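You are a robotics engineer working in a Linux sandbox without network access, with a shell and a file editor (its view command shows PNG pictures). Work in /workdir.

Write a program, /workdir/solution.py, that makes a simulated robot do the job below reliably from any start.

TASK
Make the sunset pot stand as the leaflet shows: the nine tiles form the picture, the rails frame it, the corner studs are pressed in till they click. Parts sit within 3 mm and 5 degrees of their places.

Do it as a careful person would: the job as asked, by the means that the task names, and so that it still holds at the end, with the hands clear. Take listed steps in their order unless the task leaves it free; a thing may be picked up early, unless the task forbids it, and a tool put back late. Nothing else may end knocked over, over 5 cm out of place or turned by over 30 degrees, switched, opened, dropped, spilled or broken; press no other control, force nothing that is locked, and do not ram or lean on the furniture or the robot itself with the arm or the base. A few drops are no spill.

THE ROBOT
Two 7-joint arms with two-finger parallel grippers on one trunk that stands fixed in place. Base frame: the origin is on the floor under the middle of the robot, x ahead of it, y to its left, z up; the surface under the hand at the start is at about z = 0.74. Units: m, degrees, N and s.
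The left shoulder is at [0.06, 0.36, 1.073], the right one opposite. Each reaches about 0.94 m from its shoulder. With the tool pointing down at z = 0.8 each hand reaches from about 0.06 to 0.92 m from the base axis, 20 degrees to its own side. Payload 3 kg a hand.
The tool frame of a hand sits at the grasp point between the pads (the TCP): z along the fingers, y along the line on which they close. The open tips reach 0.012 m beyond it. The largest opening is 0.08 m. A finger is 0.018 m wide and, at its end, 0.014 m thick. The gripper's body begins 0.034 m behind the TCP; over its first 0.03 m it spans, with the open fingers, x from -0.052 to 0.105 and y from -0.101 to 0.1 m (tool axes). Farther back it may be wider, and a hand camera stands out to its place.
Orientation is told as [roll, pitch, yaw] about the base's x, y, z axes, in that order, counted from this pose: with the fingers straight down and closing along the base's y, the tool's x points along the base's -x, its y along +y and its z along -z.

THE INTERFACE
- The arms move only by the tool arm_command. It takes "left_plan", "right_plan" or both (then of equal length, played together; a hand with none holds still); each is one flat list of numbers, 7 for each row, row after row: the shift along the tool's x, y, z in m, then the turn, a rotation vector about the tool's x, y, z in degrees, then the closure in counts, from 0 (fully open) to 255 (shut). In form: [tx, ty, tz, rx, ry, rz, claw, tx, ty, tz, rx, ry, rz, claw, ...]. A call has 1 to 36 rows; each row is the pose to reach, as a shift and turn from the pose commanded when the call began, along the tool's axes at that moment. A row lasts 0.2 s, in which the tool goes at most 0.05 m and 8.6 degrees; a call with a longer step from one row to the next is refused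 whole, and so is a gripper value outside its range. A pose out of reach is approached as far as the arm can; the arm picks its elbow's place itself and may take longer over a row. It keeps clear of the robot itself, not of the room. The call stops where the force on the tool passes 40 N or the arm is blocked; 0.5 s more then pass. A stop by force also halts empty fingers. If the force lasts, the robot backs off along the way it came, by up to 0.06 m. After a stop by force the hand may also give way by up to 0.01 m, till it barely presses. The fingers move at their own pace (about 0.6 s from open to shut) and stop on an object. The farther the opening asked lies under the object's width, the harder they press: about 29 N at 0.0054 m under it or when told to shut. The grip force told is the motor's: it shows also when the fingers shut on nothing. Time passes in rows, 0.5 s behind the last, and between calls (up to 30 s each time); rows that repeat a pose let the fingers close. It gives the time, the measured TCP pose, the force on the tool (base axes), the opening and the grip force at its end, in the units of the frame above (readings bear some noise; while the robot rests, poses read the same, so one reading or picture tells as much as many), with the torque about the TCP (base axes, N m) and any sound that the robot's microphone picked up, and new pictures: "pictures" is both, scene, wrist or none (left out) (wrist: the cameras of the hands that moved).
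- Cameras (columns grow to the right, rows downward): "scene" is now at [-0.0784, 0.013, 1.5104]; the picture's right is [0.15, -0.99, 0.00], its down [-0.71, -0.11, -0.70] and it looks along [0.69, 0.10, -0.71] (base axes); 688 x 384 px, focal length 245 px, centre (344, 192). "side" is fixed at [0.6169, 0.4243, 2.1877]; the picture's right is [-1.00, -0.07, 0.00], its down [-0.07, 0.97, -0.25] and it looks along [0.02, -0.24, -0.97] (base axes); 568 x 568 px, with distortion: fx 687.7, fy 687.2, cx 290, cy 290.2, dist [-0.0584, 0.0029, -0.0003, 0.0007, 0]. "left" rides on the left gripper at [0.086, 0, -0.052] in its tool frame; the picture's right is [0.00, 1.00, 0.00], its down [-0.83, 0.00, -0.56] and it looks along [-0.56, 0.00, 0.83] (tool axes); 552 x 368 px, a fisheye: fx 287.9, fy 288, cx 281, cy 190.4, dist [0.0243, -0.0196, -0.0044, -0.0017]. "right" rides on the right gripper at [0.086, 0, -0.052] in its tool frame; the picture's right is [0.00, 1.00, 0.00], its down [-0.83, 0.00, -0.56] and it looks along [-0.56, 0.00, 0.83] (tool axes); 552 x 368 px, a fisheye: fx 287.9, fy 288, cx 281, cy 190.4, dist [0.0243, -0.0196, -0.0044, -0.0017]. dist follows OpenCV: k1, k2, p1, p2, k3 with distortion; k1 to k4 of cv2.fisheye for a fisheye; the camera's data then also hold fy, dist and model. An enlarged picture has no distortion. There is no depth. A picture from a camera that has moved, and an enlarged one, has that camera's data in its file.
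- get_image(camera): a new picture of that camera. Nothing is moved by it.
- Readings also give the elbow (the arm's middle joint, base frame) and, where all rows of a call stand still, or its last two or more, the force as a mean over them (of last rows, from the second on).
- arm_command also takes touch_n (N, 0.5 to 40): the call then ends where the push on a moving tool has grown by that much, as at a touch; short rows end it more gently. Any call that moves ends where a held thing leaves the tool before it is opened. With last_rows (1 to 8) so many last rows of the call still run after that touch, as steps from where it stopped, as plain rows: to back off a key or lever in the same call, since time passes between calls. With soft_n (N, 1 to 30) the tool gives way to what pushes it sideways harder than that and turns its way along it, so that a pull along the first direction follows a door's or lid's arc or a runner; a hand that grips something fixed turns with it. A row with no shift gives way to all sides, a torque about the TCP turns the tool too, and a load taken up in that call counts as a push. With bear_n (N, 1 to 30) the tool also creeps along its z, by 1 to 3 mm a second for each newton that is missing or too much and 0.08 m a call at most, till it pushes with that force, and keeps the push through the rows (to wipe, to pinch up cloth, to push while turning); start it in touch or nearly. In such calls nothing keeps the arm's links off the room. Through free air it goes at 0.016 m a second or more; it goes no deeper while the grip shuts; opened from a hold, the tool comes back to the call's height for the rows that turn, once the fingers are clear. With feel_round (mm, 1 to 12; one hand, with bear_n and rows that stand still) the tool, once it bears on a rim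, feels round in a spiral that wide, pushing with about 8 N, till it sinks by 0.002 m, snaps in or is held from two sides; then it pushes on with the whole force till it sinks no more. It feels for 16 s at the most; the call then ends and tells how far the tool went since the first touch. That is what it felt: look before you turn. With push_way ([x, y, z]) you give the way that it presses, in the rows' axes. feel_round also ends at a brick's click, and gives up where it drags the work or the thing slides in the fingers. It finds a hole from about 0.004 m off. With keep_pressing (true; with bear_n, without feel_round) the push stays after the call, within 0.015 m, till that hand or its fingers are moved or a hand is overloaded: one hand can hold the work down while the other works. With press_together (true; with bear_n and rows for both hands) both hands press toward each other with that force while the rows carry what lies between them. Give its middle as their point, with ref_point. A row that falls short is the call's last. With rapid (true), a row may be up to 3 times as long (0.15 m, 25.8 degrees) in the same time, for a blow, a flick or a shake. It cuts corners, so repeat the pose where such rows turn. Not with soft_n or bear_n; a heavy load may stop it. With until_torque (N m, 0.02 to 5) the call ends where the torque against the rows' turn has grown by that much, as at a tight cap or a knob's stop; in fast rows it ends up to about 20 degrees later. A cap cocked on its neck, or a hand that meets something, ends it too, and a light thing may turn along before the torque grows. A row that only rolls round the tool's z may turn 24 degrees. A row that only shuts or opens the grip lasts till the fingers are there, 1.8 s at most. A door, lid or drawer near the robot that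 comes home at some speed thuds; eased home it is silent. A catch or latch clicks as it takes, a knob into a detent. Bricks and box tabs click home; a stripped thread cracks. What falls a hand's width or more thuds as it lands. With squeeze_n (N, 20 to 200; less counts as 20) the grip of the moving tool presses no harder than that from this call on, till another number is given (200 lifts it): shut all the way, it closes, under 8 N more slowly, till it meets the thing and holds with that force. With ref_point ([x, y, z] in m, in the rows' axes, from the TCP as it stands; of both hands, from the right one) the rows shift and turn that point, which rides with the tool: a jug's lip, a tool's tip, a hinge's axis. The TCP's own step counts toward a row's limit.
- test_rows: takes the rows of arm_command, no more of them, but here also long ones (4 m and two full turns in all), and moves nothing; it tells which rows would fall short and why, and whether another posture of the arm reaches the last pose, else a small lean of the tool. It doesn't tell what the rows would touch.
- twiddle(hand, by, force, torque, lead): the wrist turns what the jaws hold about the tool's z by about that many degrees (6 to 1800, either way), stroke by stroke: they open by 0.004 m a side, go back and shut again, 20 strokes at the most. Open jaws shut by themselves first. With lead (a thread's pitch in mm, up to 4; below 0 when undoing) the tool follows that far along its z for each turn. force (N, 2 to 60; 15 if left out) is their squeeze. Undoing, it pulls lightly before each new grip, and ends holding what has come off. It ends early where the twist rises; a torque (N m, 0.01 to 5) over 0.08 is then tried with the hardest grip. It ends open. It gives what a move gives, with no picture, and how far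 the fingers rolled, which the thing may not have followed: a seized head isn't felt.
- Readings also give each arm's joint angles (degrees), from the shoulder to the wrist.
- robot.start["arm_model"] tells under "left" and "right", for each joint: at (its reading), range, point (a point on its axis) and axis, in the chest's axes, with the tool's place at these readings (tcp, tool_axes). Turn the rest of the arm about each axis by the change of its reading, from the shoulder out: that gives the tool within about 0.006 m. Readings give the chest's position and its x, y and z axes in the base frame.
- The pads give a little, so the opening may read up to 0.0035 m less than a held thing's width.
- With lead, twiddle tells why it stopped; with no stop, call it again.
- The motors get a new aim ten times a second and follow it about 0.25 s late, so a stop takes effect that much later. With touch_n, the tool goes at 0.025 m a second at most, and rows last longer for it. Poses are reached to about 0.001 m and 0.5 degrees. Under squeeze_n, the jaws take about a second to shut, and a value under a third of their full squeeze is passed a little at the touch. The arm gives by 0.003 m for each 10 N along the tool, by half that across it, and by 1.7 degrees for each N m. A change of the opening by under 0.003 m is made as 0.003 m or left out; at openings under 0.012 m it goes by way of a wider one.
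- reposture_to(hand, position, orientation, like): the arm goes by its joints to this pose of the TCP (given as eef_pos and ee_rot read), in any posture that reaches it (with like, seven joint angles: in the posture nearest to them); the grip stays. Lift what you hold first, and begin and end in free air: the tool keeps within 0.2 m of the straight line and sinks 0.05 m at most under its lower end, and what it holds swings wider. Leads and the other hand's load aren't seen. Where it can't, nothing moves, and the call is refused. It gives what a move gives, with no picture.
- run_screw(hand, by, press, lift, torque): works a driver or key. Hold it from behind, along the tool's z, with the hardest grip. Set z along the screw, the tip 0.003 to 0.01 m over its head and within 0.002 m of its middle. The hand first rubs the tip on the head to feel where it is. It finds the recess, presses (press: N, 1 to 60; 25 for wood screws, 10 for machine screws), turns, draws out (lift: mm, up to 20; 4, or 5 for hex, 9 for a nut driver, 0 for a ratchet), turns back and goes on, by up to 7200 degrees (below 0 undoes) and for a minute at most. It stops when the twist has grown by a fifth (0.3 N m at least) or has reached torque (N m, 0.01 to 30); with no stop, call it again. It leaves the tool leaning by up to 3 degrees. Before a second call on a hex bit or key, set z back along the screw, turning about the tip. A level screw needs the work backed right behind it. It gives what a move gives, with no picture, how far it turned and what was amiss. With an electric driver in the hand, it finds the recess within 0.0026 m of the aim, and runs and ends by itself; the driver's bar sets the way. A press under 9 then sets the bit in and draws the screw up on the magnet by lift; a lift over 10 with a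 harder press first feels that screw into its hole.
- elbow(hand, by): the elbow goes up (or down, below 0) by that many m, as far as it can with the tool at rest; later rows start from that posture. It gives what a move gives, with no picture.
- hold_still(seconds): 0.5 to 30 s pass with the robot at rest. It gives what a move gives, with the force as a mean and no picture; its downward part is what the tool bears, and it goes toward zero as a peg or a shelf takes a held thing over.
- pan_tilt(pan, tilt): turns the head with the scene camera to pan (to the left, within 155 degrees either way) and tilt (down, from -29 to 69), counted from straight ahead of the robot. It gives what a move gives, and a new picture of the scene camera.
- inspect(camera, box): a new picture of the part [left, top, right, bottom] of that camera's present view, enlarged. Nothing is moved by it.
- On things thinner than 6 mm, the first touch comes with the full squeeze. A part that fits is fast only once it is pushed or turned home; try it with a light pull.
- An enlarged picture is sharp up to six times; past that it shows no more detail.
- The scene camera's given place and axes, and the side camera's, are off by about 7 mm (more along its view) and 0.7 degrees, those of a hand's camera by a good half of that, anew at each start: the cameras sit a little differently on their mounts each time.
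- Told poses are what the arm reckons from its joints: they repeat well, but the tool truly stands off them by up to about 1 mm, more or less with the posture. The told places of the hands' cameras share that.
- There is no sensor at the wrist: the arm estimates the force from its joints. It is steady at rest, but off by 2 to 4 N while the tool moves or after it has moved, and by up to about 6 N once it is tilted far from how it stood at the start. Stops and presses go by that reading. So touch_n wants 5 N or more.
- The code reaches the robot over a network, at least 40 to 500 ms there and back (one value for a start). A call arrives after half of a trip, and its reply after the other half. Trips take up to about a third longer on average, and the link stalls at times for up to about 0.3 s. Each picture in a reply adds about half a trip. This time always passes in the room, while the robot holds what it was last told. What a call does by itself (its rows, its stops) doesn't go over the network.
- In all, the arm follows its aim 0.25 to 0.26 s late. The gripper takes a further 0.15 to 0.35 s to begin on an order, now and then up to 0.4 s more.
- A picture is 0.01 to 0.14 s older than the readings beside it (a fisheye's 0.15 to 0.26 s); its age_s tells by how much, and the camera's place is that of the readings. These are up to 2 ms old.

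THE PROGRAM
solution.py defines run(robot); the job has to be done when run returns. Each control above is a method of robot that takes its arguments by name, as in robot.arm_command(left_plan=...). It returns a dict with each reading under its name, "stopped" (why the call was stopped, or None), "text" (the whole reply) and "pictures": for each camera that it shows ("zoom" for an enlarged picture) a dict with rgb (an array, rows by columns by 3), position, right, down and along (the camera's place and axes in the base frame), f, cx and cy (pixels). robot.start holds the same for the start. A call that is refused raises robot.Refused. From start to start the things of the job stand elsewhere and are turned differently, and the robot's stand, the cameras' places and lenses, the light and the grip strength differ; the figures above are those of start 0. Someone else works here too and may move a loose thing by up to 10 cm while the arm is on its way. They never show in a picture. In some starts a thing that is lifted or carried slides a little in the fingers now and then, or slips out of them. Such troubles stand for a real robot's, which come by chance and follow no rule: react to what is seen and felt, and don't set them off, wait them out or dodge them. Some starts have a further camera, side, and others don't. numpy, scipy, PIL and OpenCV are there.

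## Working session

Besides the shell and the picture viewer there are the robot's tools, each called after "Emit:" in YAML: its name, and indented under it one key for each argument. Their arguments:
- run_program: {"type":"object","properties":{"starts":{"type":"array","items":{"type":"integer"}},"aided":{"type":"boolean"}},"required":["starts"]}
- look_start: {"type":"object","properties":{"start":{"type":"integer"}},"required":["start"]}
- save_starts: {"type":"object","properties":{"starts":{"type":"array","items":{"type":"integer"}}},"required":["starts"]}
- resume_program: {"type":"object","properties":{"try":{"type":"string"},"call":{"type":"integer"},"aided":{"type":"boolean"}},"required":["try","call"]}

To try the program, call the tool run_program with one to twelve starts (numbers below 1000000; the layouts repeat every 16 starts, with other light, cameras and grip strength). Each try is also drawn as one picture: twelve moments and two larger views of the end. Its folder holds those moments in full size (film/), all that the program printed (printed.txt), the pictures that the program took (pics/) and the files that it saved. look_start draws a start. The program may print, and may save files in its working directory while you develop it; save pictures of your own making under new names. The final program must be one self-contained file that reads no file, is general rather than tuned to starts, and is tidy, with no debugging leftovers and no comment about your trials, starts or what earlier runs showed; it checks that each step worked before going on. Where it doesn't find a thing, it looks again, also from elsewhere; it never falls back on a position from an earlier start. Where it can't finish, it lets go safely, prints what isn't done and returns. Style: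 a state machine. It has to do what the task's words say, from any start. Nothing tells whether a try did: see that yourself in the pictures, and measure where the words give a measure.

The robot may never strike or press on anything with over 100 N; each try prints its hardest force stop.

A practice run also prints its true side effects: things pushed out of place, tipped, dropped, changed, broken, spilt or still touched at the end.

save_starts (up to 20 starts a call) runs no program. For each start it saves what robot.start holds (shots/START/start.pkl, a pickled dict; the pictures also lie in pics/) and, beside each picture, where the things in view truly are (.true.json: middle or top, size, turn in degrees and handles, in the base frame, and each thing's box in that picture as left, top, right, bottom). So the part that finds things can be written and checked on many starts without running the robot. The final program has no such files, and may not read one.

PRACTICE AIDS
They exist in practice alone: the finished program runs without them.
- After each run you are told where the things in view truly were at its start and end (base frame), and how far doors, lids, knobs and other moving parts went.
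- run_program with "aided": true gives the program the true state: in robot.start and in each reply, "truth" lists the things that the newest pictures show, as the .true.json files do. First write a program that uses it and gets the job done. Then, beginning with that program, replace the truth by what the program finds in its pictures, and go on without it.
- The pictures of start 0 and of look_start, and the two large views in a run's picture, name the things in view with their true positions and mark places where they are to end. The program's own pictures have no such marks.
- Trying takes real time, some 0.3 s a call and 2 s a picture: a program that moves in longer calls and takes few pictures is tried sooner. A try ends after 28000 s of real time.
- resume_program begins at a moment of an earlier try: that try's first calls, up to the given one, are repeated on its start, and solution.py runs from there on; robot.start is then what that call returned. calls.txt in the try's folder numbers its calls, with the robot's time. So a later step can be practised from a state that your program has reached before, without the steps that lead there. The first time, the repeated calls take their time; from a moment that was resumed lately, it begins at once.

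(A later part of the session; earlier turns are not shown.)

View /workdir/v/side0.png

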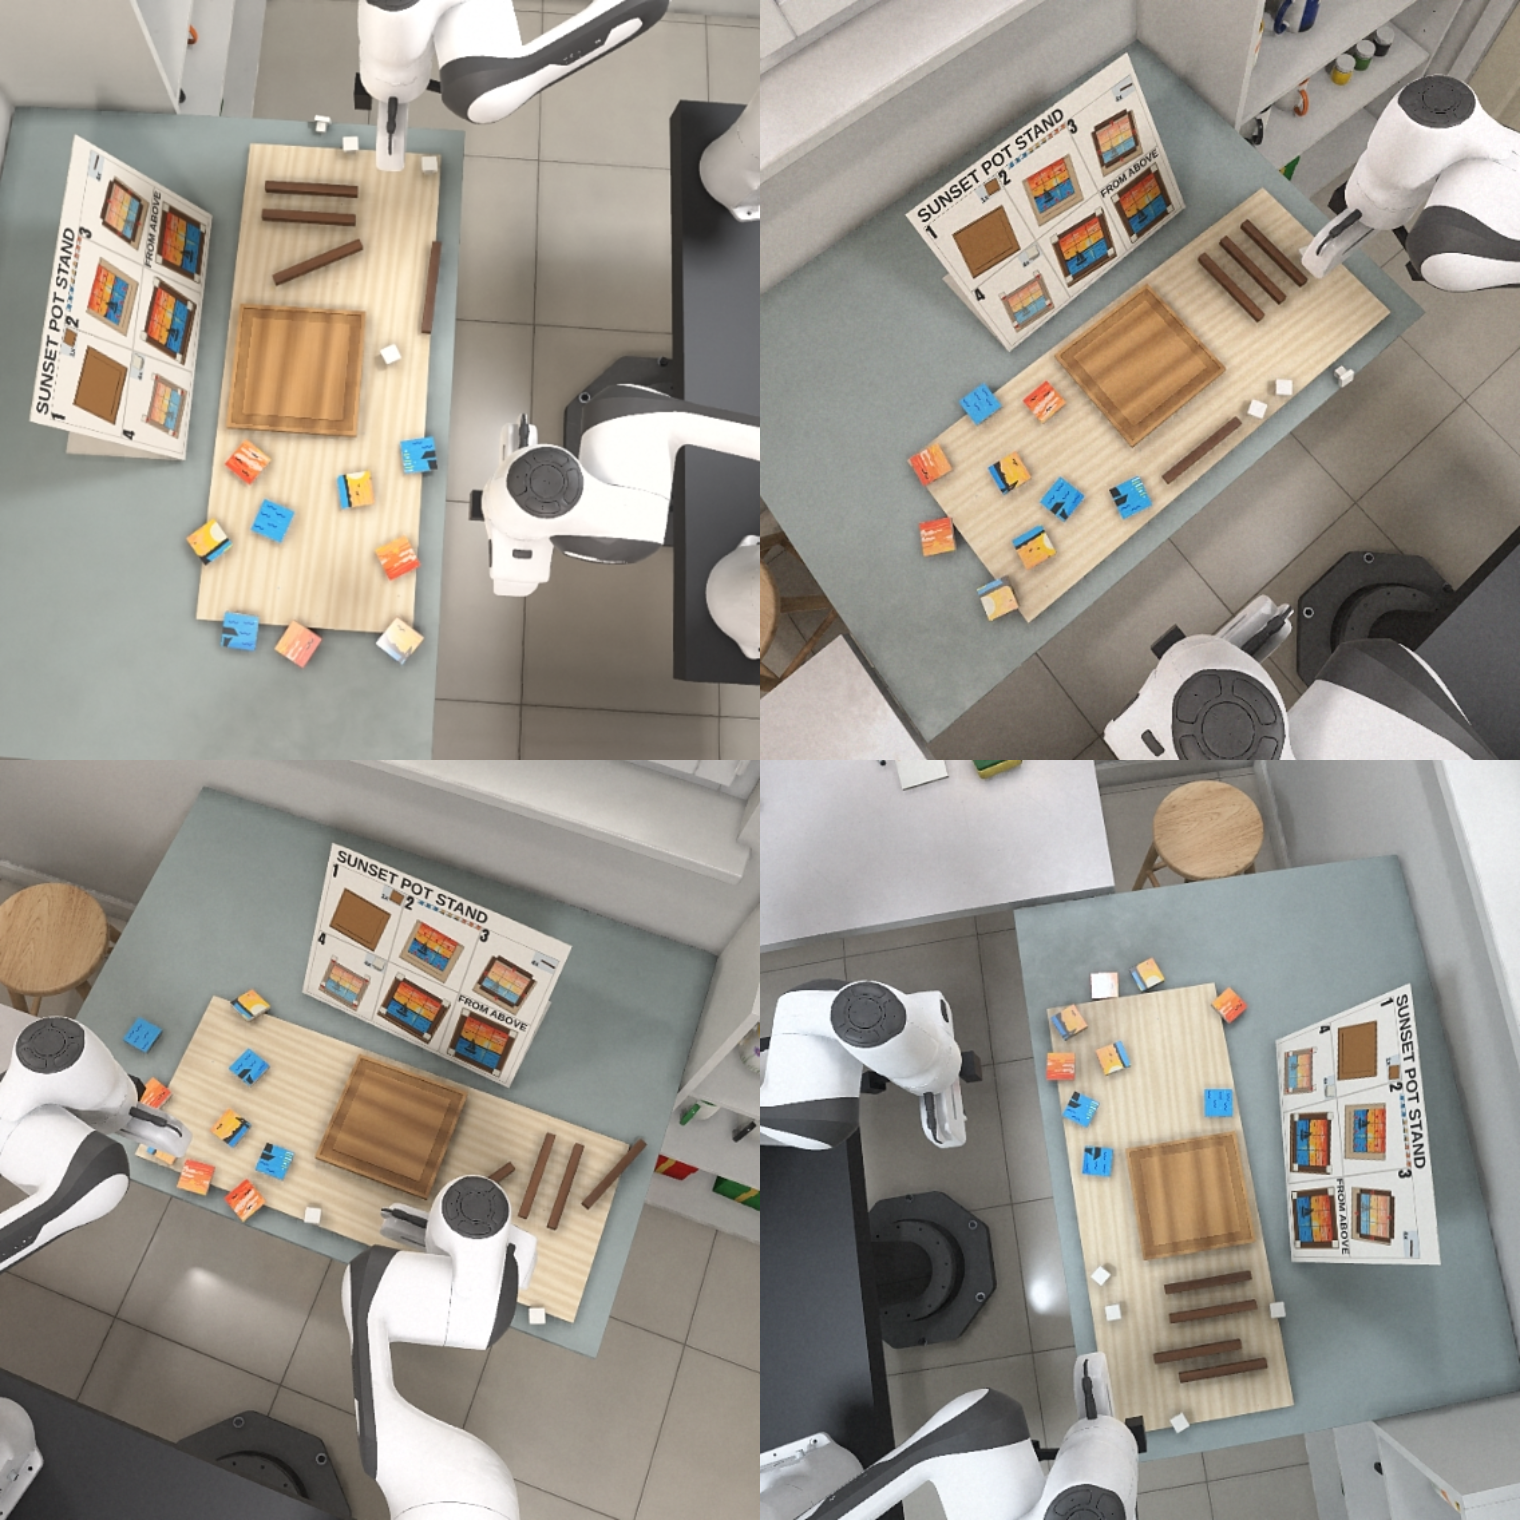

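View /workdir/v/side1.png

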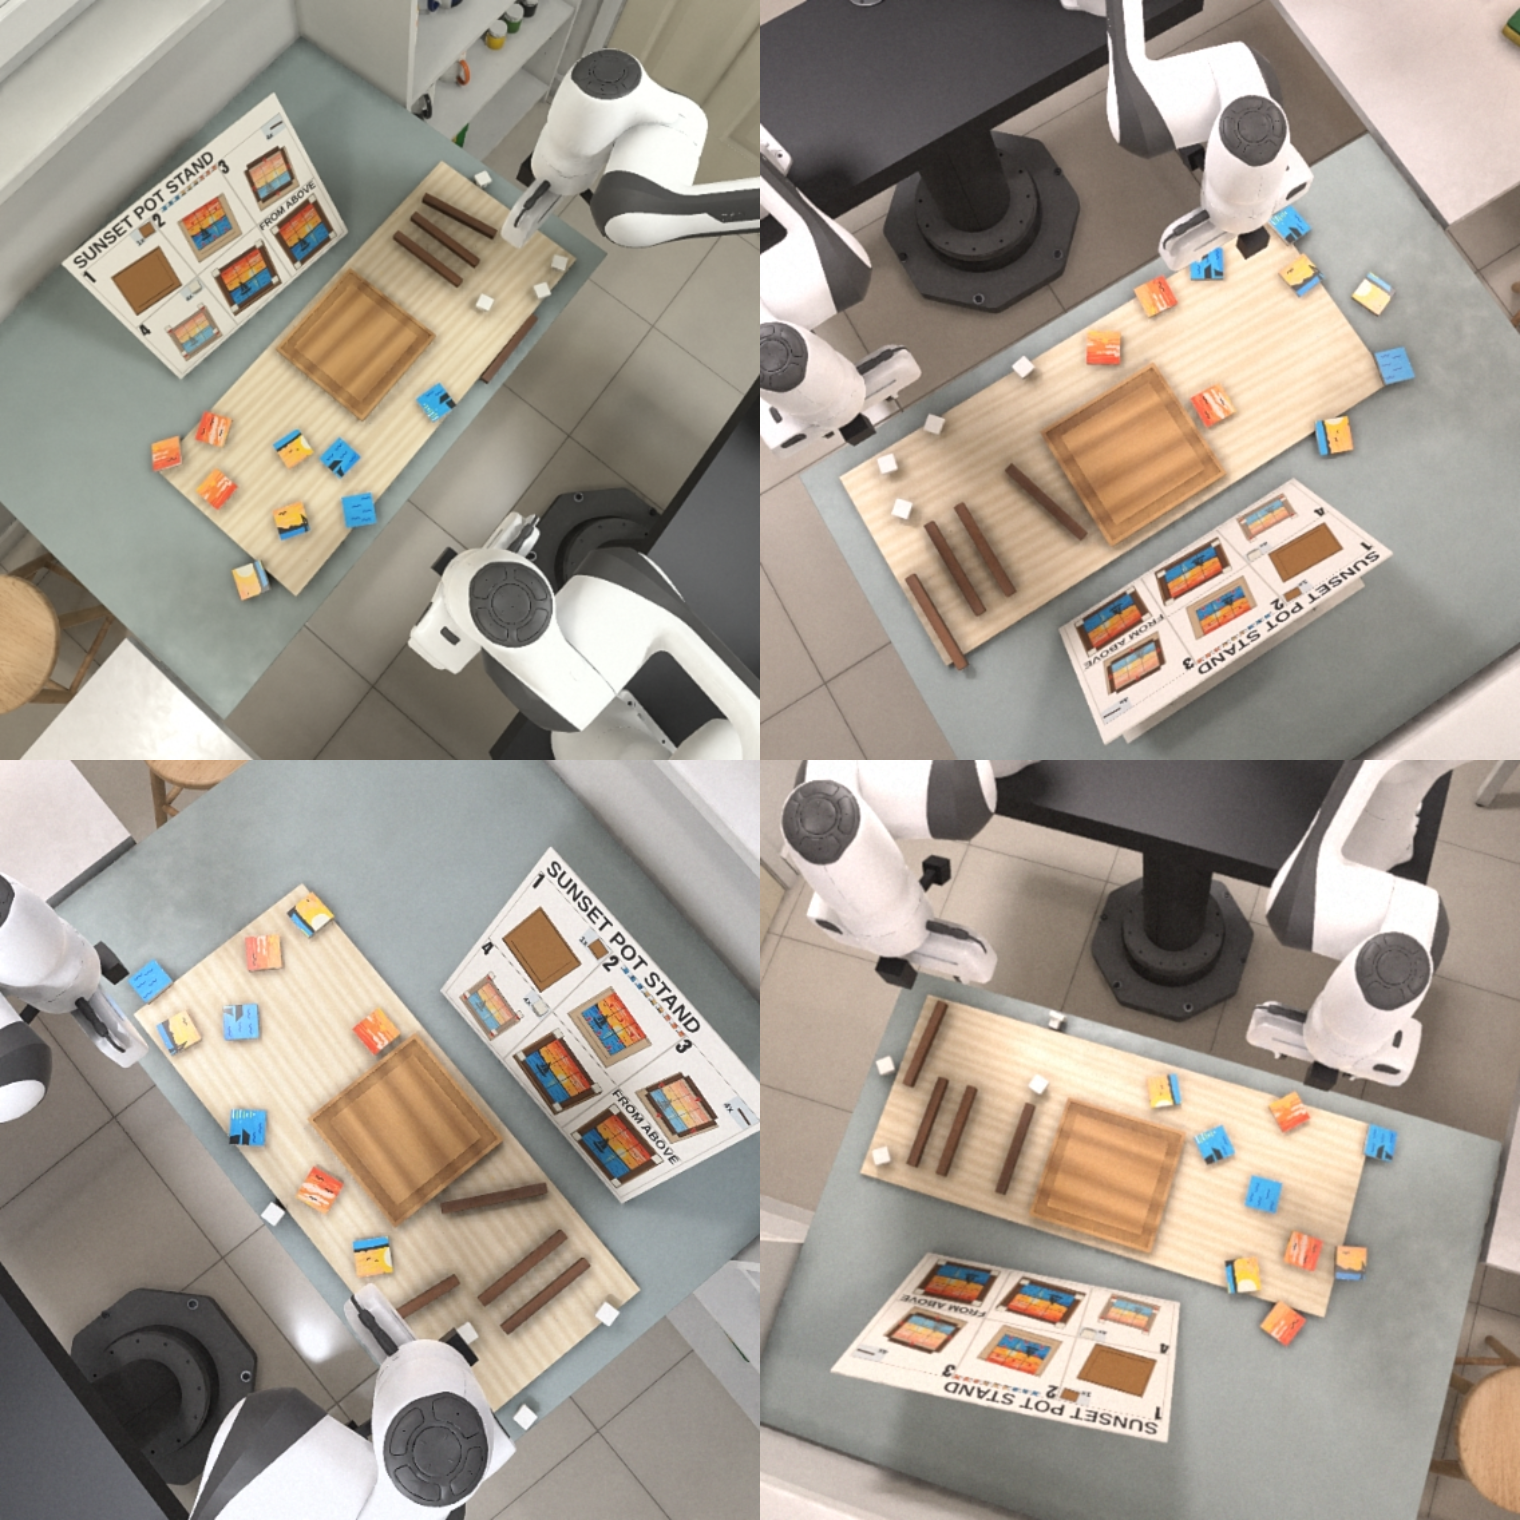

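View /workdir/v/side2.png

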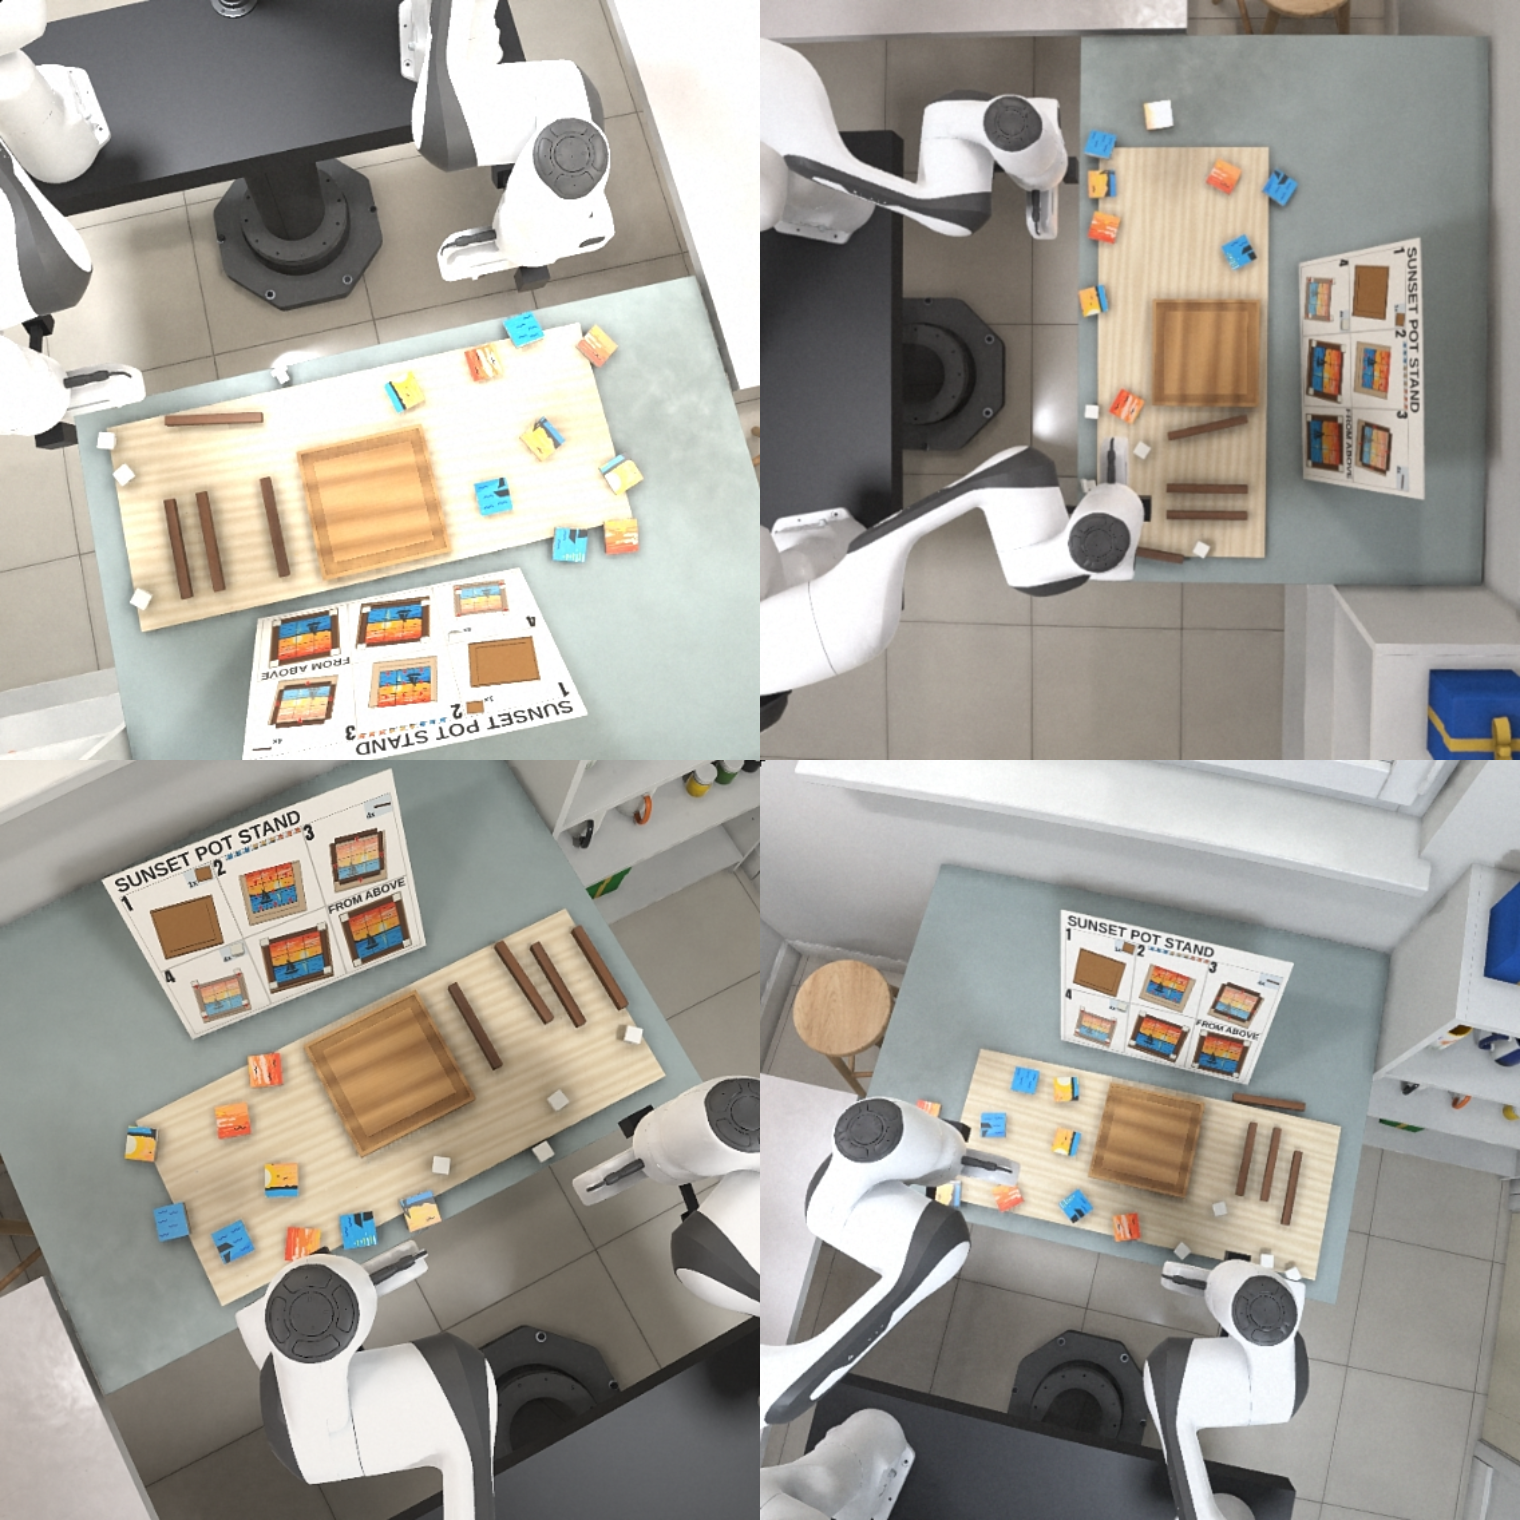

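View /workdir/v/side3.png

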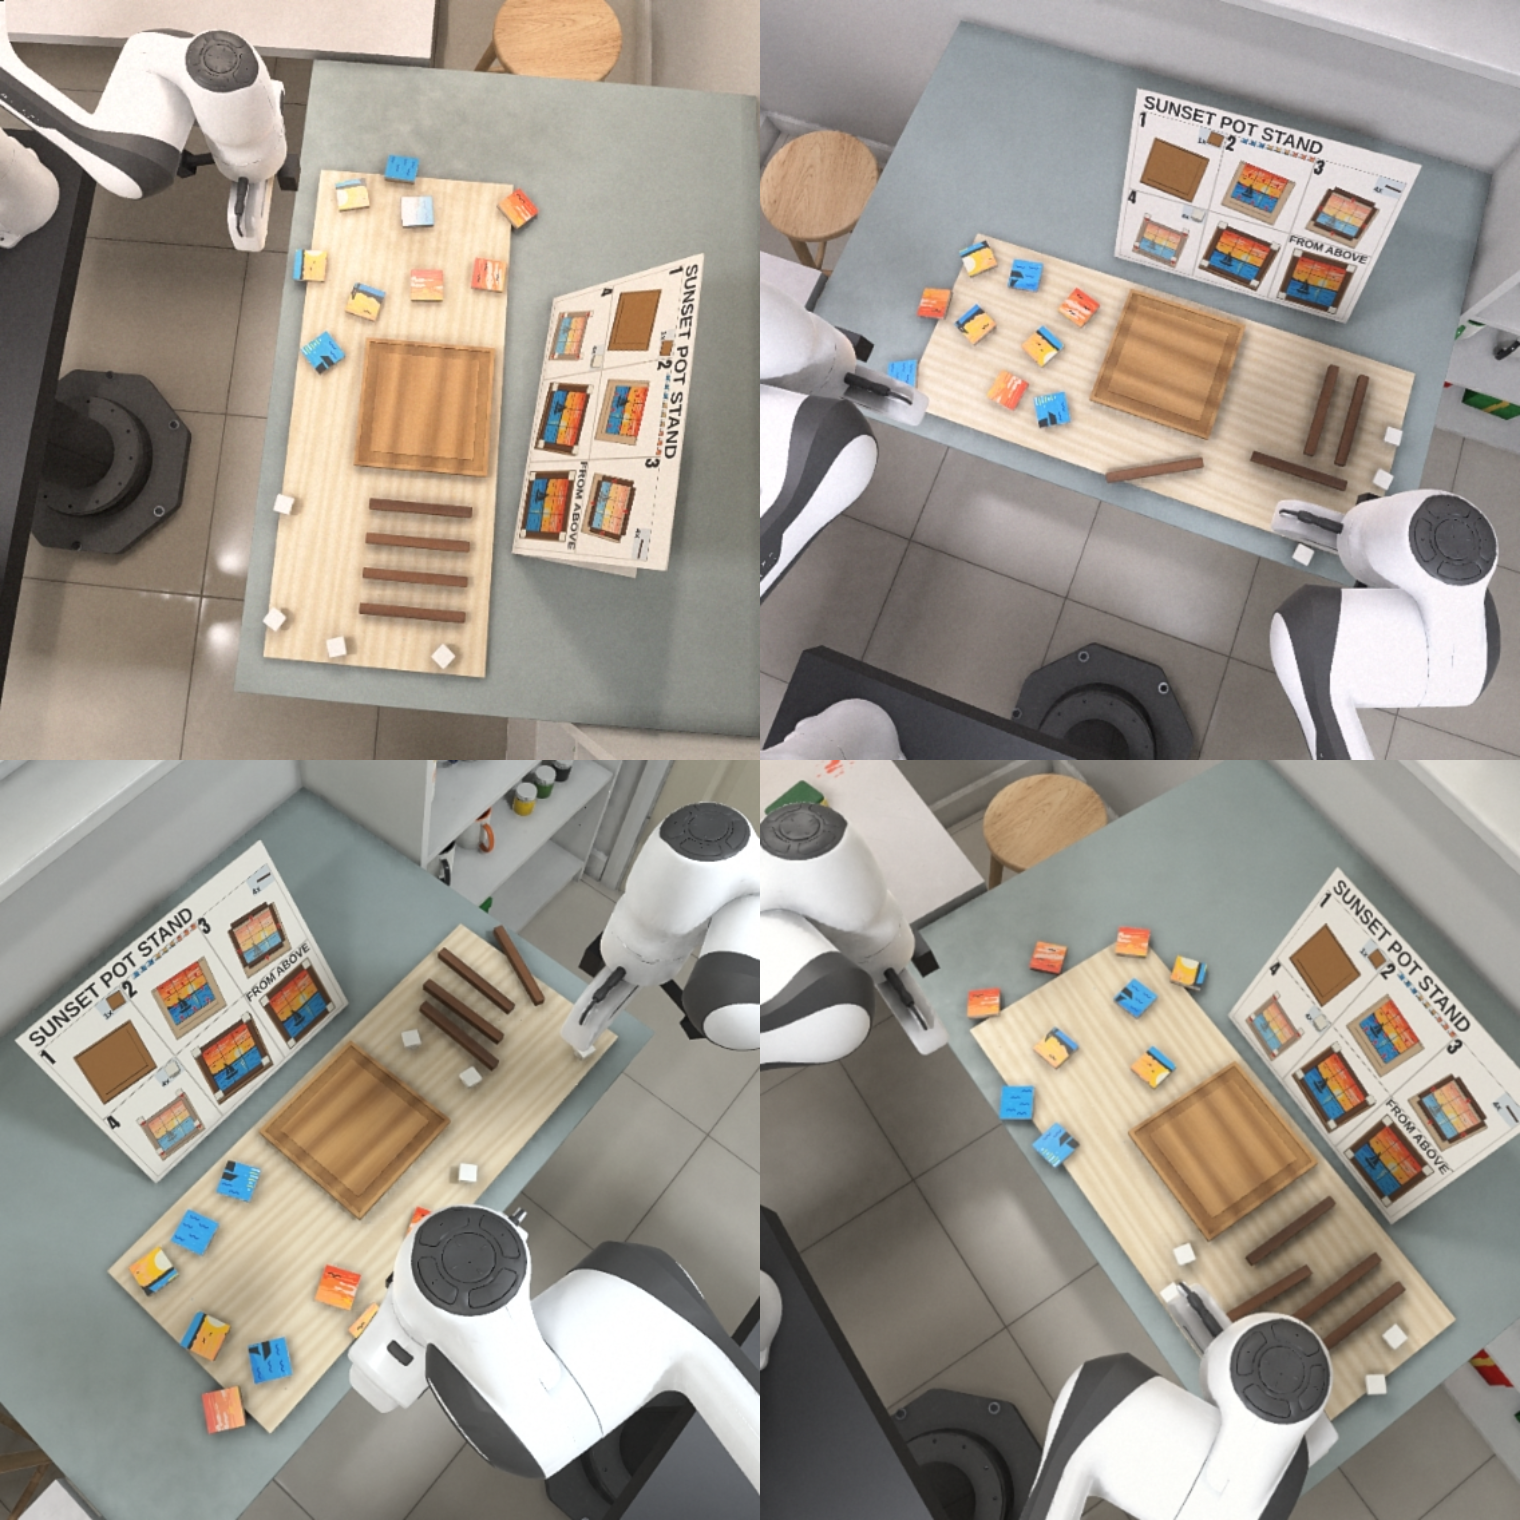

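```bash
cd /workdir; cat > truth.py <<'E'
import json,glob
def truth(i):
    out={}
    for f in sorted(glob.glob(f'shots/{i}/pics/*.true.json')):
        for t in json.load(open(f))['things']:
            out[(t['name'],tuple(t.get('centre',t.get('top',[]))))]=t
    return list(out.values())
if __name__=='__main__':
  for i in range(16):
    T=truth(i)
    print('==',i,len(T), set(k for t in T for k in t)-{'name','centre','size','yaw','tilt','foot_top_z','box'})
    print('; '.join(f"{t['name'].split()[0][:5]} {t['centre'][0]*1000:.0f},{t['centre'][1]*1000:.0f},{t['centre'][2]*1000:.0f} y{t['yaw']:.0f}"+(f" T{t['tilt']}" if t['tilt'] else '') for t in sorted(T,key=lambda t:t['name'][::-1])))
E
python3 truth.py
cat > solution.py <<'E'
import numpy as np, pickle
def run(robot):
    print([a for a in dir(robot) if not a.startswith('_')])
    print(robot.start.get('truth'))
    r=robot.inspect(camera='scene',box=[330,85,440,165])
    print(r['text']); print({k:v for k,v in r['pictures']['zoom'].items() if k!='rgb'}, r['pictures']['zoom']['rgb'].shape)
    r=robot.inspect(camera='right',box=[280,240,400,360])
    print(r['text']); print({k:v for k,v in r['pictures']['zoom'].items() if k!='rgb'}, r['pictures']['zoom']['rgb'].shape)
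    r=robot.inspect(camera='right',box=[370,100,530,260])
    r=robot.inspect(camera='right',box=[385,100,465,160])
    r=robot.inspect(camera='right',box=[140,130,230,200])
    r=robot.inspect(camera='right',box=[0,0,552,368])
    print(r['text']); print({k:v for k,v in r['pictures']['zoom'].items() if k!='rgb'}, r['pictures']['zoom']['rgb'].shape)
    r=robot.inspect(camera='left',box=[160,130,350,250])
E
```

```text
== 0 16 set()
corne 599,-319,763 y96; corne 789,-392,751 y173 T72; corne 735,-347,763 y97; cloud 610,337,755 y31; shore 599,459,753 y146 T13; wave 806,294,755 y-19; flock 854,205,755 y-35; sail 900,333,755 y-139; gull 751,475,751 y60 T10; stern 587,176,755 y12; sun 682,237,755 y103; bow 840,462,752 y-4 T15; frame 583,-104,758 y87; frame 773,-135,758 y28; frame 795,-214,758 y0; frame 795,-266,758 y0
== 1 16 set()
corne 552,-100,751 y174 T72; corne 601,58,763 y117; corne 600,-1,763 y45; cloud 776,581,750 y-119 T9; shore 782,431,755 y172; wave 906,399,755 y-1; flock 840,315,755 y-88; sail 639,562,752 y74 T13; gull 876,521,755 y-9; stern 626,307,755 y-104; sun 664,472,755 y80; bow 694,392,755 y102; frame 610,169,758 y-91; frame 795,-62,758 y0; frame 795,-114,758 y0; frame 795,-166,758 y0
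== 2 16 set()
corne 603,-294,763 y149; corne 616,-142,763 y36; corne 589,15,763 y104; cloud 581,230,755 y-84; shore 684,211,755 y-16; wave 791,438,745 y171; flock 576,135,754 y-30 T15; sail 912,276,754 y-115 T16; gull 689,366,752 y161 T12; stern 656,115,755 y-90; sun 614,301,755 y172; bow 800,227,755 y160; frame 846,-438,758 y157; frame 730,-226,758 y147; frame 795,-314,758 y0; frame 795,-366,758 y0
== 3 16 set()
corne 704,-338,763 y-69; corne 620,-133,763 y1; corne 608,-66,763 y-50; cloud 592,329,755 y171; shore 620,413,755 y-67; wave 873,211,755 y81; flock 698,479,745 y83; sail 783,488,745 y-72; gull 929,398,752 y-144 T11; stern 617,241,755 y-36; sun 692,329,755 y102; bow 633,139,755 y75; frame 795,-110,758 y0; frame 795,-162,758 y0; frame 756,-226,758 y-180; frame 795,-266,758 y0
== 4 16 set()
corne 819,-313,753 y-113; corne 591,-193,763 y148; corne 657,-106,763 y-77; cloud 802,454,755 y91; shore 668,411,755 y-121; wave 592,324,755 y-130; flock 878,382,755 y-66; sail 655,528,751 y-30 T9; gull 911,467,755 y55 T16; stern 609,93,755 y76; sun 748,317,755 y75; bow 675,277,755 y87; frame 570,-74,748 y91; frame 795,-112,758 y0; frame 795,-164,758 y0; frame 805,-221,758 y-171
== 5 16 set()
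corne 593,-283,763 y-51; corne 608,-373,763 y168; corne 679,-387,763 y130; cloud 625,0,755 y-124; shore 692,329,755 y97; wave 892,368,751 y-107 T12; flock 793,94,755 y176; sail 778,412,745 y-160; gull 598,114,755 y-5; stern 611,362,752 y-173 T15; sun 932,225,751 y-23 T10; bow 595,212,755 y-32; frame 783,-200,758 y-164; frame 848,-428,758 y-179; frame 795,-314,758 y0; frame 795,-366,758 y0
== 6 16 set()
corne 562,75,753 y-166; corne 672,-234,763 y-94; corne 662,-380,753 y99; cloud 850,192,755 y91; shore 618,379,755 y-100; wave 632,473,750 y-178 T12; flock 636,59,755 y-70; sail 886,398,755 y-88; gull 794,396,755 y56; stern 611,199,755 y49; sun 636,-65,755 y149; bow 701,332,755 y55; frame 827,-110,758 y-28; frame 634,-156,758 y172; frame 795,-214,758 y0; frame 795,-266,758 y0
== 7 16 set()
corne 683,-55,763 y-18; corne 725,-319,753 y-50; corne 873,-265,763 y34; cloud 602,357,755 y-46; shore 814,518,751 y103 T12; wave 748,352,755 y2; flock 818,438,755 y-2; sail 883,355,755 y23; gull 937,438,751 y-20 T10; stern 693,253,755 y-139; sun 629,146,755 y-154; bow 608,517,751 y3 T13; frame 795,-60,758 y0; frame 668,-268,758 y-2; frame 795,-164,758 y0; frame 795,-216,758 y0
== 8 16 set()
corne 604,-345,763 y163; corne 664,-326,763 y-60; corne 858,-333,763 y-40; cloud 933,423,751 y-98 T11; shore 755,338,755 y-152; wave 573,355,753 y99 T16; flock 612,276,755 y-175; sail 837,448,755 y-72; gull 626,467,752 y-147 T11; stern 927,339,752 y-18 T12; sun 631,138,755 y14; bow 826,238,755 y90; frame 795,-110,758 y0; frame 606,-172,758 y80; frame 795,-214,758 y0; frame 795,-266,758 y0
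== 9 16 set()
corne 669,-139,763 y-122; corne 571,-66,753 y174; corne 564,-211,751 y-169 T72; cloud 592,292,755 y165; shore 587,377,755 y93; wave 583,454,754 y75 T17; flock 638,-55,755 y61; sail 696,514,745 y98; gull 823,391,755 y153; stern 853,244,755 y-152; sun 573,150,753 y102 T16; bow 931,371,751 y58 T10; frame 673,-341,758 y-9; frame 795,-95,758 y13; frame 795,-214,758 y0; frame 795,-266,758 y0
== 10 16 set()
corne 623,-215,763 y-172; corne 661,-377,763 y48; corne 563,-156,753 y-86; cloud 607,245,755 y-32; shore 570,58,753 y82 T15; wave 734,413,752 y75 T13; flock 885,175,755 y159; sail 869,403,754 y55 T15; gull 835,257,755 y72; stern 588,158,755 y161; sun 713,230,755 y-116; bow 661,340,755 y89; frame 795,-160,758 y0; frame 789,-393,758 y0; frame 824,-268,758 y-177; frame 795,-316,758 y0
== 11 16 set()
corne 581,-169,763 y-122; corne 598,-340,763 y-172; corne 582,-397,763 y128; cloud 612,207,755 y129; shore 590,331,755 y10; wave 859,233,755 y2; flock 603,-48,755 y-160; sail 859,142,755 y15; gull 744,427,745 y0; stern 622,63,755 y51; sun 748,115,755 y-2; bow 750,275,755 y103; frame 928,-287,748 y-86 T90; frame 795,-262,758 y0; frame 795,-314,758 y0; frame 756,-366,758 y0
== 12 16 set()
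corne 845,-323,763 y-130; corne 594,-293,763 y-31; corne 689,-324,763 y-72; cloud 777,252,755 y5; shore 679,215,755 y165; wave 718,460,752 y85 T16; flock 877,279,755 y86; sail 639,404,755 y-166; gull 919,404,753 y-45 T13; stern 620,123,755 y133; sun 583,270,755 y-89; bow 751,382,755 y98; frame 795,-110,758 y0; frame 795,-162,758 y0; frame 795,-214,758 y0; frame 795,-266,758 y0
== 13 16 set()
corne 787,-283,763 y1; corne 615,-258,763 y8; corne 562,-199,753 y80; cloud 658,337,755 y172; shore 747,433,755 y153; wave 623,517,752 y21 T12; flock 833,276,755 y-109; sail 862,476,755 y134; gull 761,517,751 y99 T13; stern 651,255,755 y32; sun 748,310,755 y65; bow 859,385,755 y100; frame 686,-156,758 y-89; frame 612,63,758 y118; frame 795,-164,758 y0; frame 795,-216,758 y0
== 14 16 set()
corne 606,-282,763 y-106; corne 820,-115,763 y145; corne 708,-125,763 y75; cloud 648,469,752 y-35 T11; shore 569,255,752 y-92 T16; wave 853,325,755 y17; flock 604,98,755 y-159; sail 856,404,755 y-101; gull 644,246,755 y-156; stern 861,228,755 y-155; sun 736,417,755 y107; bow 646,381,755 y-35; frame 772,-175,758 y178; frame 782,-344,758 y-25; frame 795,-214,758 y0; frame 816,-273,758 y-3
== 15 16 set()
corne 597,14,763 y92; corne 815,-213,763 y2; corne 752,-246,763 y-123; cloud 889,529,755 y-42; shore 676,438,755 y103; wave 577,394,754 y-40 T15; flock 759,591,745 y132; sail 932,428,751 y40 T10; gull 625,577,751 y-31 T9; stern 587,300,755 y-169; sun 783,320,755 y101; bow 831,438,755 y104; frame 795,-10,758 y0; frame 702,-63,758 y-5; frame 795,-114,758 y0; frame 795,-166,758 y0
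```

Emit:
run_program:
  starts: [0]
  aided: true

```text
start 0: the program ran to its end; ended at 2 s after 7 calls; force stops 0; side effects: none; picture: runs/002_start0/film.png
truly, at the start (base frame, m): gull tile middle [0.751, 0.475, 0.751], turned 60.0 degrees; cloud tile middle [0.61, 0.337, 0.755], turned 31.0 degrees; flock tile middle [0.854, 0.205, 0.755], turned -35.0 degrees; shore tile middle [0.599, 0.459, 0.753], turned 146.0 degrees; sail tile middle [0.9, 0.333, 0.755], turned -139.0 degrees; sun tile middle [0.682, 0.237, 0.755], turned 103.0 degrees; bow tile middle [0.84, 0.462, 0.752], turned -4.0 degrees; stern tile middle [0.587, 0.176, 0.755], turned 12.0 degrees; wave tile middle [0.806, 0.294, 0.755], turned -19.0 degrees; frame rail middle [0.583, -0.104, 0.758], turned 87.0 degrees; frame rail middle [0.773, -0.135, 0.758], turned 28.0 degrees; frame rail middle [0.795, -0.214, 0.758], turned 0.0 degrees; frame rail middle [0.795, -0.266, 0.758], turned 0.0 degrees; corner stud middle [0.599, -0.319, 0.763], turned 96.0 degrees; corner stud middle [0.789, -0.392, 0.751], turned 173.0 degrees; corner stud middle [0.735, -0.347, 0.763], turned 97.0 degrees
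truly, at the end (base frame, m): gull tile middle [0.751, 0.475, 0.751], turned 60.0 degrees; cloud tile middle [0.61, 0.337, 0.755], turned 31.0 degrees; flock tile middle [0.854, 0.205, 0.755], turned -35.0 degrees; shore tile middle [0.599, 0.459, 0.753], turned 146.0 degrees; sail tile middle [0.9, 0.333, 0.755], turned -139.0 degrees; sun tile middle [0.682, 0.237, 0.755], turned 103.0 degrees; bow tile middle [0.84, 0.462, 0.752], turned -4.0 degrees; stern tile middle [0.587, 0.176, 0.755], turned 12.0 degrees; wave tile middle [0.806, 0.294, 0.755], turned -19.0 degrees; frame rail middle [0.583, -0.104, 0.758], turned 87.0 degrees; frame rail middle [0.773, -0.135, 0.758], turned 28.0 degrees; frame rail middle [0.795, -0.214, 0.758], turned 0.0 degrees; frame rail middle [0.795, -0.266, 0.758], turned 0.0 degrees; corner stud middle [0.599, -0.319, 0.763], turned 96.0 degrees; corner stud middle [0.789, -0.392, 0.751], turned 173.0 degrees; corner stud middle [0.735, -0.347, 0.763], turned 97.0 degrees
.0, 'tilt': 0, 'foot_top_z': [0.75, 0.76]}, {'name': 'sun tile', 'centre': [0.682, 0.237, 0.755], 'size': [0.052, 0.052, 0.01], 'yaw': 103.0, 'tilt': 0, 'foot_top_z': [0.75, 0.76]}, {'name': 'bow tile', 'centre': [0.84, 0.462, 0.752], 'size': [0.052, 0.052, 0.01], 'yaw': -4.0, 'tilt': 15, 'foot_top_z': [0.74, 0.764]}, {'name': 'stern tile', 'centre': [0.587, 0.176, 0.755], 'size': [0.052, 0.052, 0.01], 'yaw': 12.0, 'tilt': 0, 'foot_top_z': [0.75, 0.76]}, {'name': 'wave tile', 'centre': [0.806, 0.294, 0.755], 'size': [0.052, 0.052, 0.01], 'yaw': -19.0, 'tilt': 0, 'foot_top_z': [0.75, 0.76]}, {'name': 'frame rail', 'centre': [0.583, -0.104, 0.758], 'size': [0.157, 0.016, 0.016], 'yaw': 87.0, 'tilt': 0, 'foot_top_z': [0.75, 0.766]}, {'name': 'frame rail', 'centre':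 [0.773, -0.135, 0.758], 'size': [0.157, 0.016, 0.016], 'yaw': 28.0, 'tilt': 0, 'foot_top_z': [0.75, 0.766]}, {'name': 'frame rail', 'centre': [0.795, -0.214, 0.758], 'size': [0.157, 0.016, 0.016], 'yaw': 0.0, 'tilt': 0, 'foot_top_z': [0.75, 0.766]}, {'name': 'frame rail', 'centre': [0.795, -0.266, 0.758], 'size': [0.157, 0.016, 0.016], 'yaw': 0.0, 'tilt': 0, 'foot_top_z': [0.75, 0.766]}, {'name': 'corner stud', 'centre': [0.599, -0.319, 0.763], 'size': [0.026, 0.026, 0.026], 'yaw': 96.0, 'tilt': 0, 'foot_top_z': [0.75, 0.775]}, {'name': 'corner stud', 'centre': [0.789, -0.392, 0.751], 'size': [0.026, 0.026, 0.026], 'yaw': 173.0, 'tilt': 72, 'foot_top_z': [0.735, 0.768]}, {'name': 'corner stud', 'centre': [0.735, -0.347, 0.763], 'size': [0.026, 0.026, 0.026], 'yaw': 97.0, 'tilt': 0, 'foot_top_z': [0.75, 0.775]}]
4.80 times; it has an f, cx and cy of its own
{'position': array([-0.0784,  0.013 ,  1.5104]), 'right': array([ 0.15  , -0.9887,  0.    ]), 'down': array([-0.7058, -0.1071, -0.7002]), 'along': array([ 0.6923,  0.105 , -0.7139]), 'f': 1176.4, 'cx': 147.2, 'cy': 513.6, 'age_s': 0.11} (384, 688, 3)
3.57 times; it has an f, cx and cy of its own
{'position': array([ 0.5669, -0.2328,  1.1134]), 'right': array([0.0026, 1.    , 0.0025]), 'down': array([ 0.828 , -0.0036,  0.5607]), 'along': array([ 5.607e-01,  6.000e-04, -8.280e-01]), 'f': 1028.7, 'cx': 21.4, 'cy': -179.1, 'age_s': 0.194} (552, 552, 3)
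0.45 times; it has an f, cx and cy of its own
{'position': array([ 0.5668, -0.233 ,  1.1134]), 'right': array([0.0027, 1.    , 0.0023]), 'down': array([ 0.828 , -0.0035,  0.5607]), 'along': array([ 5.607e-01,  5.000e-04, -8.280e-01]), 'f': 128.7, 'cx': 275.8, 'cy': 275.8, 'age_s': 0.192} (552, 552, 3)
```

```bash
cd /workdir; ls -R runs/002_start0; cat runs/002_start0/calls.txt; head -c 800 runs/002_start0/printed.txt
cat > mont.py <<'E'
import sys,cv2,numpy as np
def mont(ims,cols,out=None,h=None,labels=None):
    ims=[cv2.imread(f) if isinstance(f,str) else f for f in ims]
    if h: ims=[cv2.resize(i,(int(i.shape[1]*h/i.shape[0]),h),interpolation=cv2.INTER_AREA if h<i.shape[0] else cv2.INTER_CUBIC) for i in ims]
    H=max(i.shape[0] for i in ims);W=max(i.shape[1] for i in ims)
    rows=(len(ims)+cols-1)//cols
    M=np.zeros((rows*H,cols*W,3),np.uint8)
    for k,i in enumerate(ims):
        r,c=divmod(k,cols);M[r*H:r*H+i.shape[0],c*W:c*W+i.shape[1]]=i
        if labels:
            cv2.putText(M,str(labels[k]),(c*W+3,r*H+14),0,.45,(0,0,0),3);cv2.putText(M,str(labels[k]),(c*W+3,r*H+14),0,.45,(0,255,255),1)
    if out: cv2.imwrite(out,M)
    return M
if __name__=='__main__':
    out,cols,h=sys.argv[1],int(sys.argv[2]),int(sys.argv[3])
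    mont(sys.argv[4:],cols,out,h or None,[f.split('/')[-1][:-4] for f in sys.argv[4:]])
E
python3 mont.py v/m.png 3 0 runs/002_start0/pics/*zoom*.png
```

```text
runs/002_start0:
calls.txt
film
film.png
pics
printed.txt
solution.py

runs/002_start0/film:
00_0s.png
01_0s.png
02_0s.png
03_0s.png
04_0s.png
05_0s.png
06_2s.png
07_2s.png
08_2s.png
09_2s.png
10_2s.png
11_2s.png

runs/002_start0/pics:
000_left.json
000_left.png
000_right.json
000_right.png
000_scene.json
000_scene.png
000_side.json
000_side.png
001_zoom.json
001_zoom.png
002_zoom.json
002_zoom.png
003_zoom.json
003_zoom.png
004_zoom.json
004_zoom.png
005_zoom.json
005_zoom.png
006_zoom.json
006_zoom.png
007_zoom.json
007_zoom.png
1 0.1 s inspect
2 0.4 s inspect
3 0.7 s inspect
4 0.9 s inspect
5 1.1 s inspect
6 1.4 s inspect
7 1.6 s inspect
['Refused', 'start']
[{'name': 'gull tile', 'centre': [0.751, 0.475, 0.751], 'size': [0.052, 0.052, 0.01], 'yaw': 60.0, 'tilt': 10, 'foot_top_z': [0.74, 0.762]}, {'name': 'cloud tile', 'centre': [0.61, 0.337, 0.755], 'size': [0.052, 0.052, 0.01], 'yaw': 31.0, 'tilt': 0, 'foot_top_z': [0.75, 0.76]}, {'name': 'flock tile', 'centre': [0.854, 0.205, 0.755], 'size': [0.052, 0.052, 0.01], 'yaw': -35.0, 'tilt': 0, 'foot_top_z': [0.75, 0.76]}, {'name': 'shore tile', 'centre': [0.599, 0.459, 0.753], 'size': [0.052, 0.052, 0.01], 'yaw': 146.0, 'tilt': 13, 'foot_top_z': [0.74, 0.766]}, {'name': 'sail tile', 'centre': [0.9, 0.333, 0.755], 'size': [0.052, 0.052, 0.01], 'yaw': -139.0, 'tilt': 0, 'foot_top_z': [0.75, 0.76]}, {'name': 'sun tile', 'centre': [0.682, 0.237, 0.755], 'size': [0.052, 0.052, 0.0
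```

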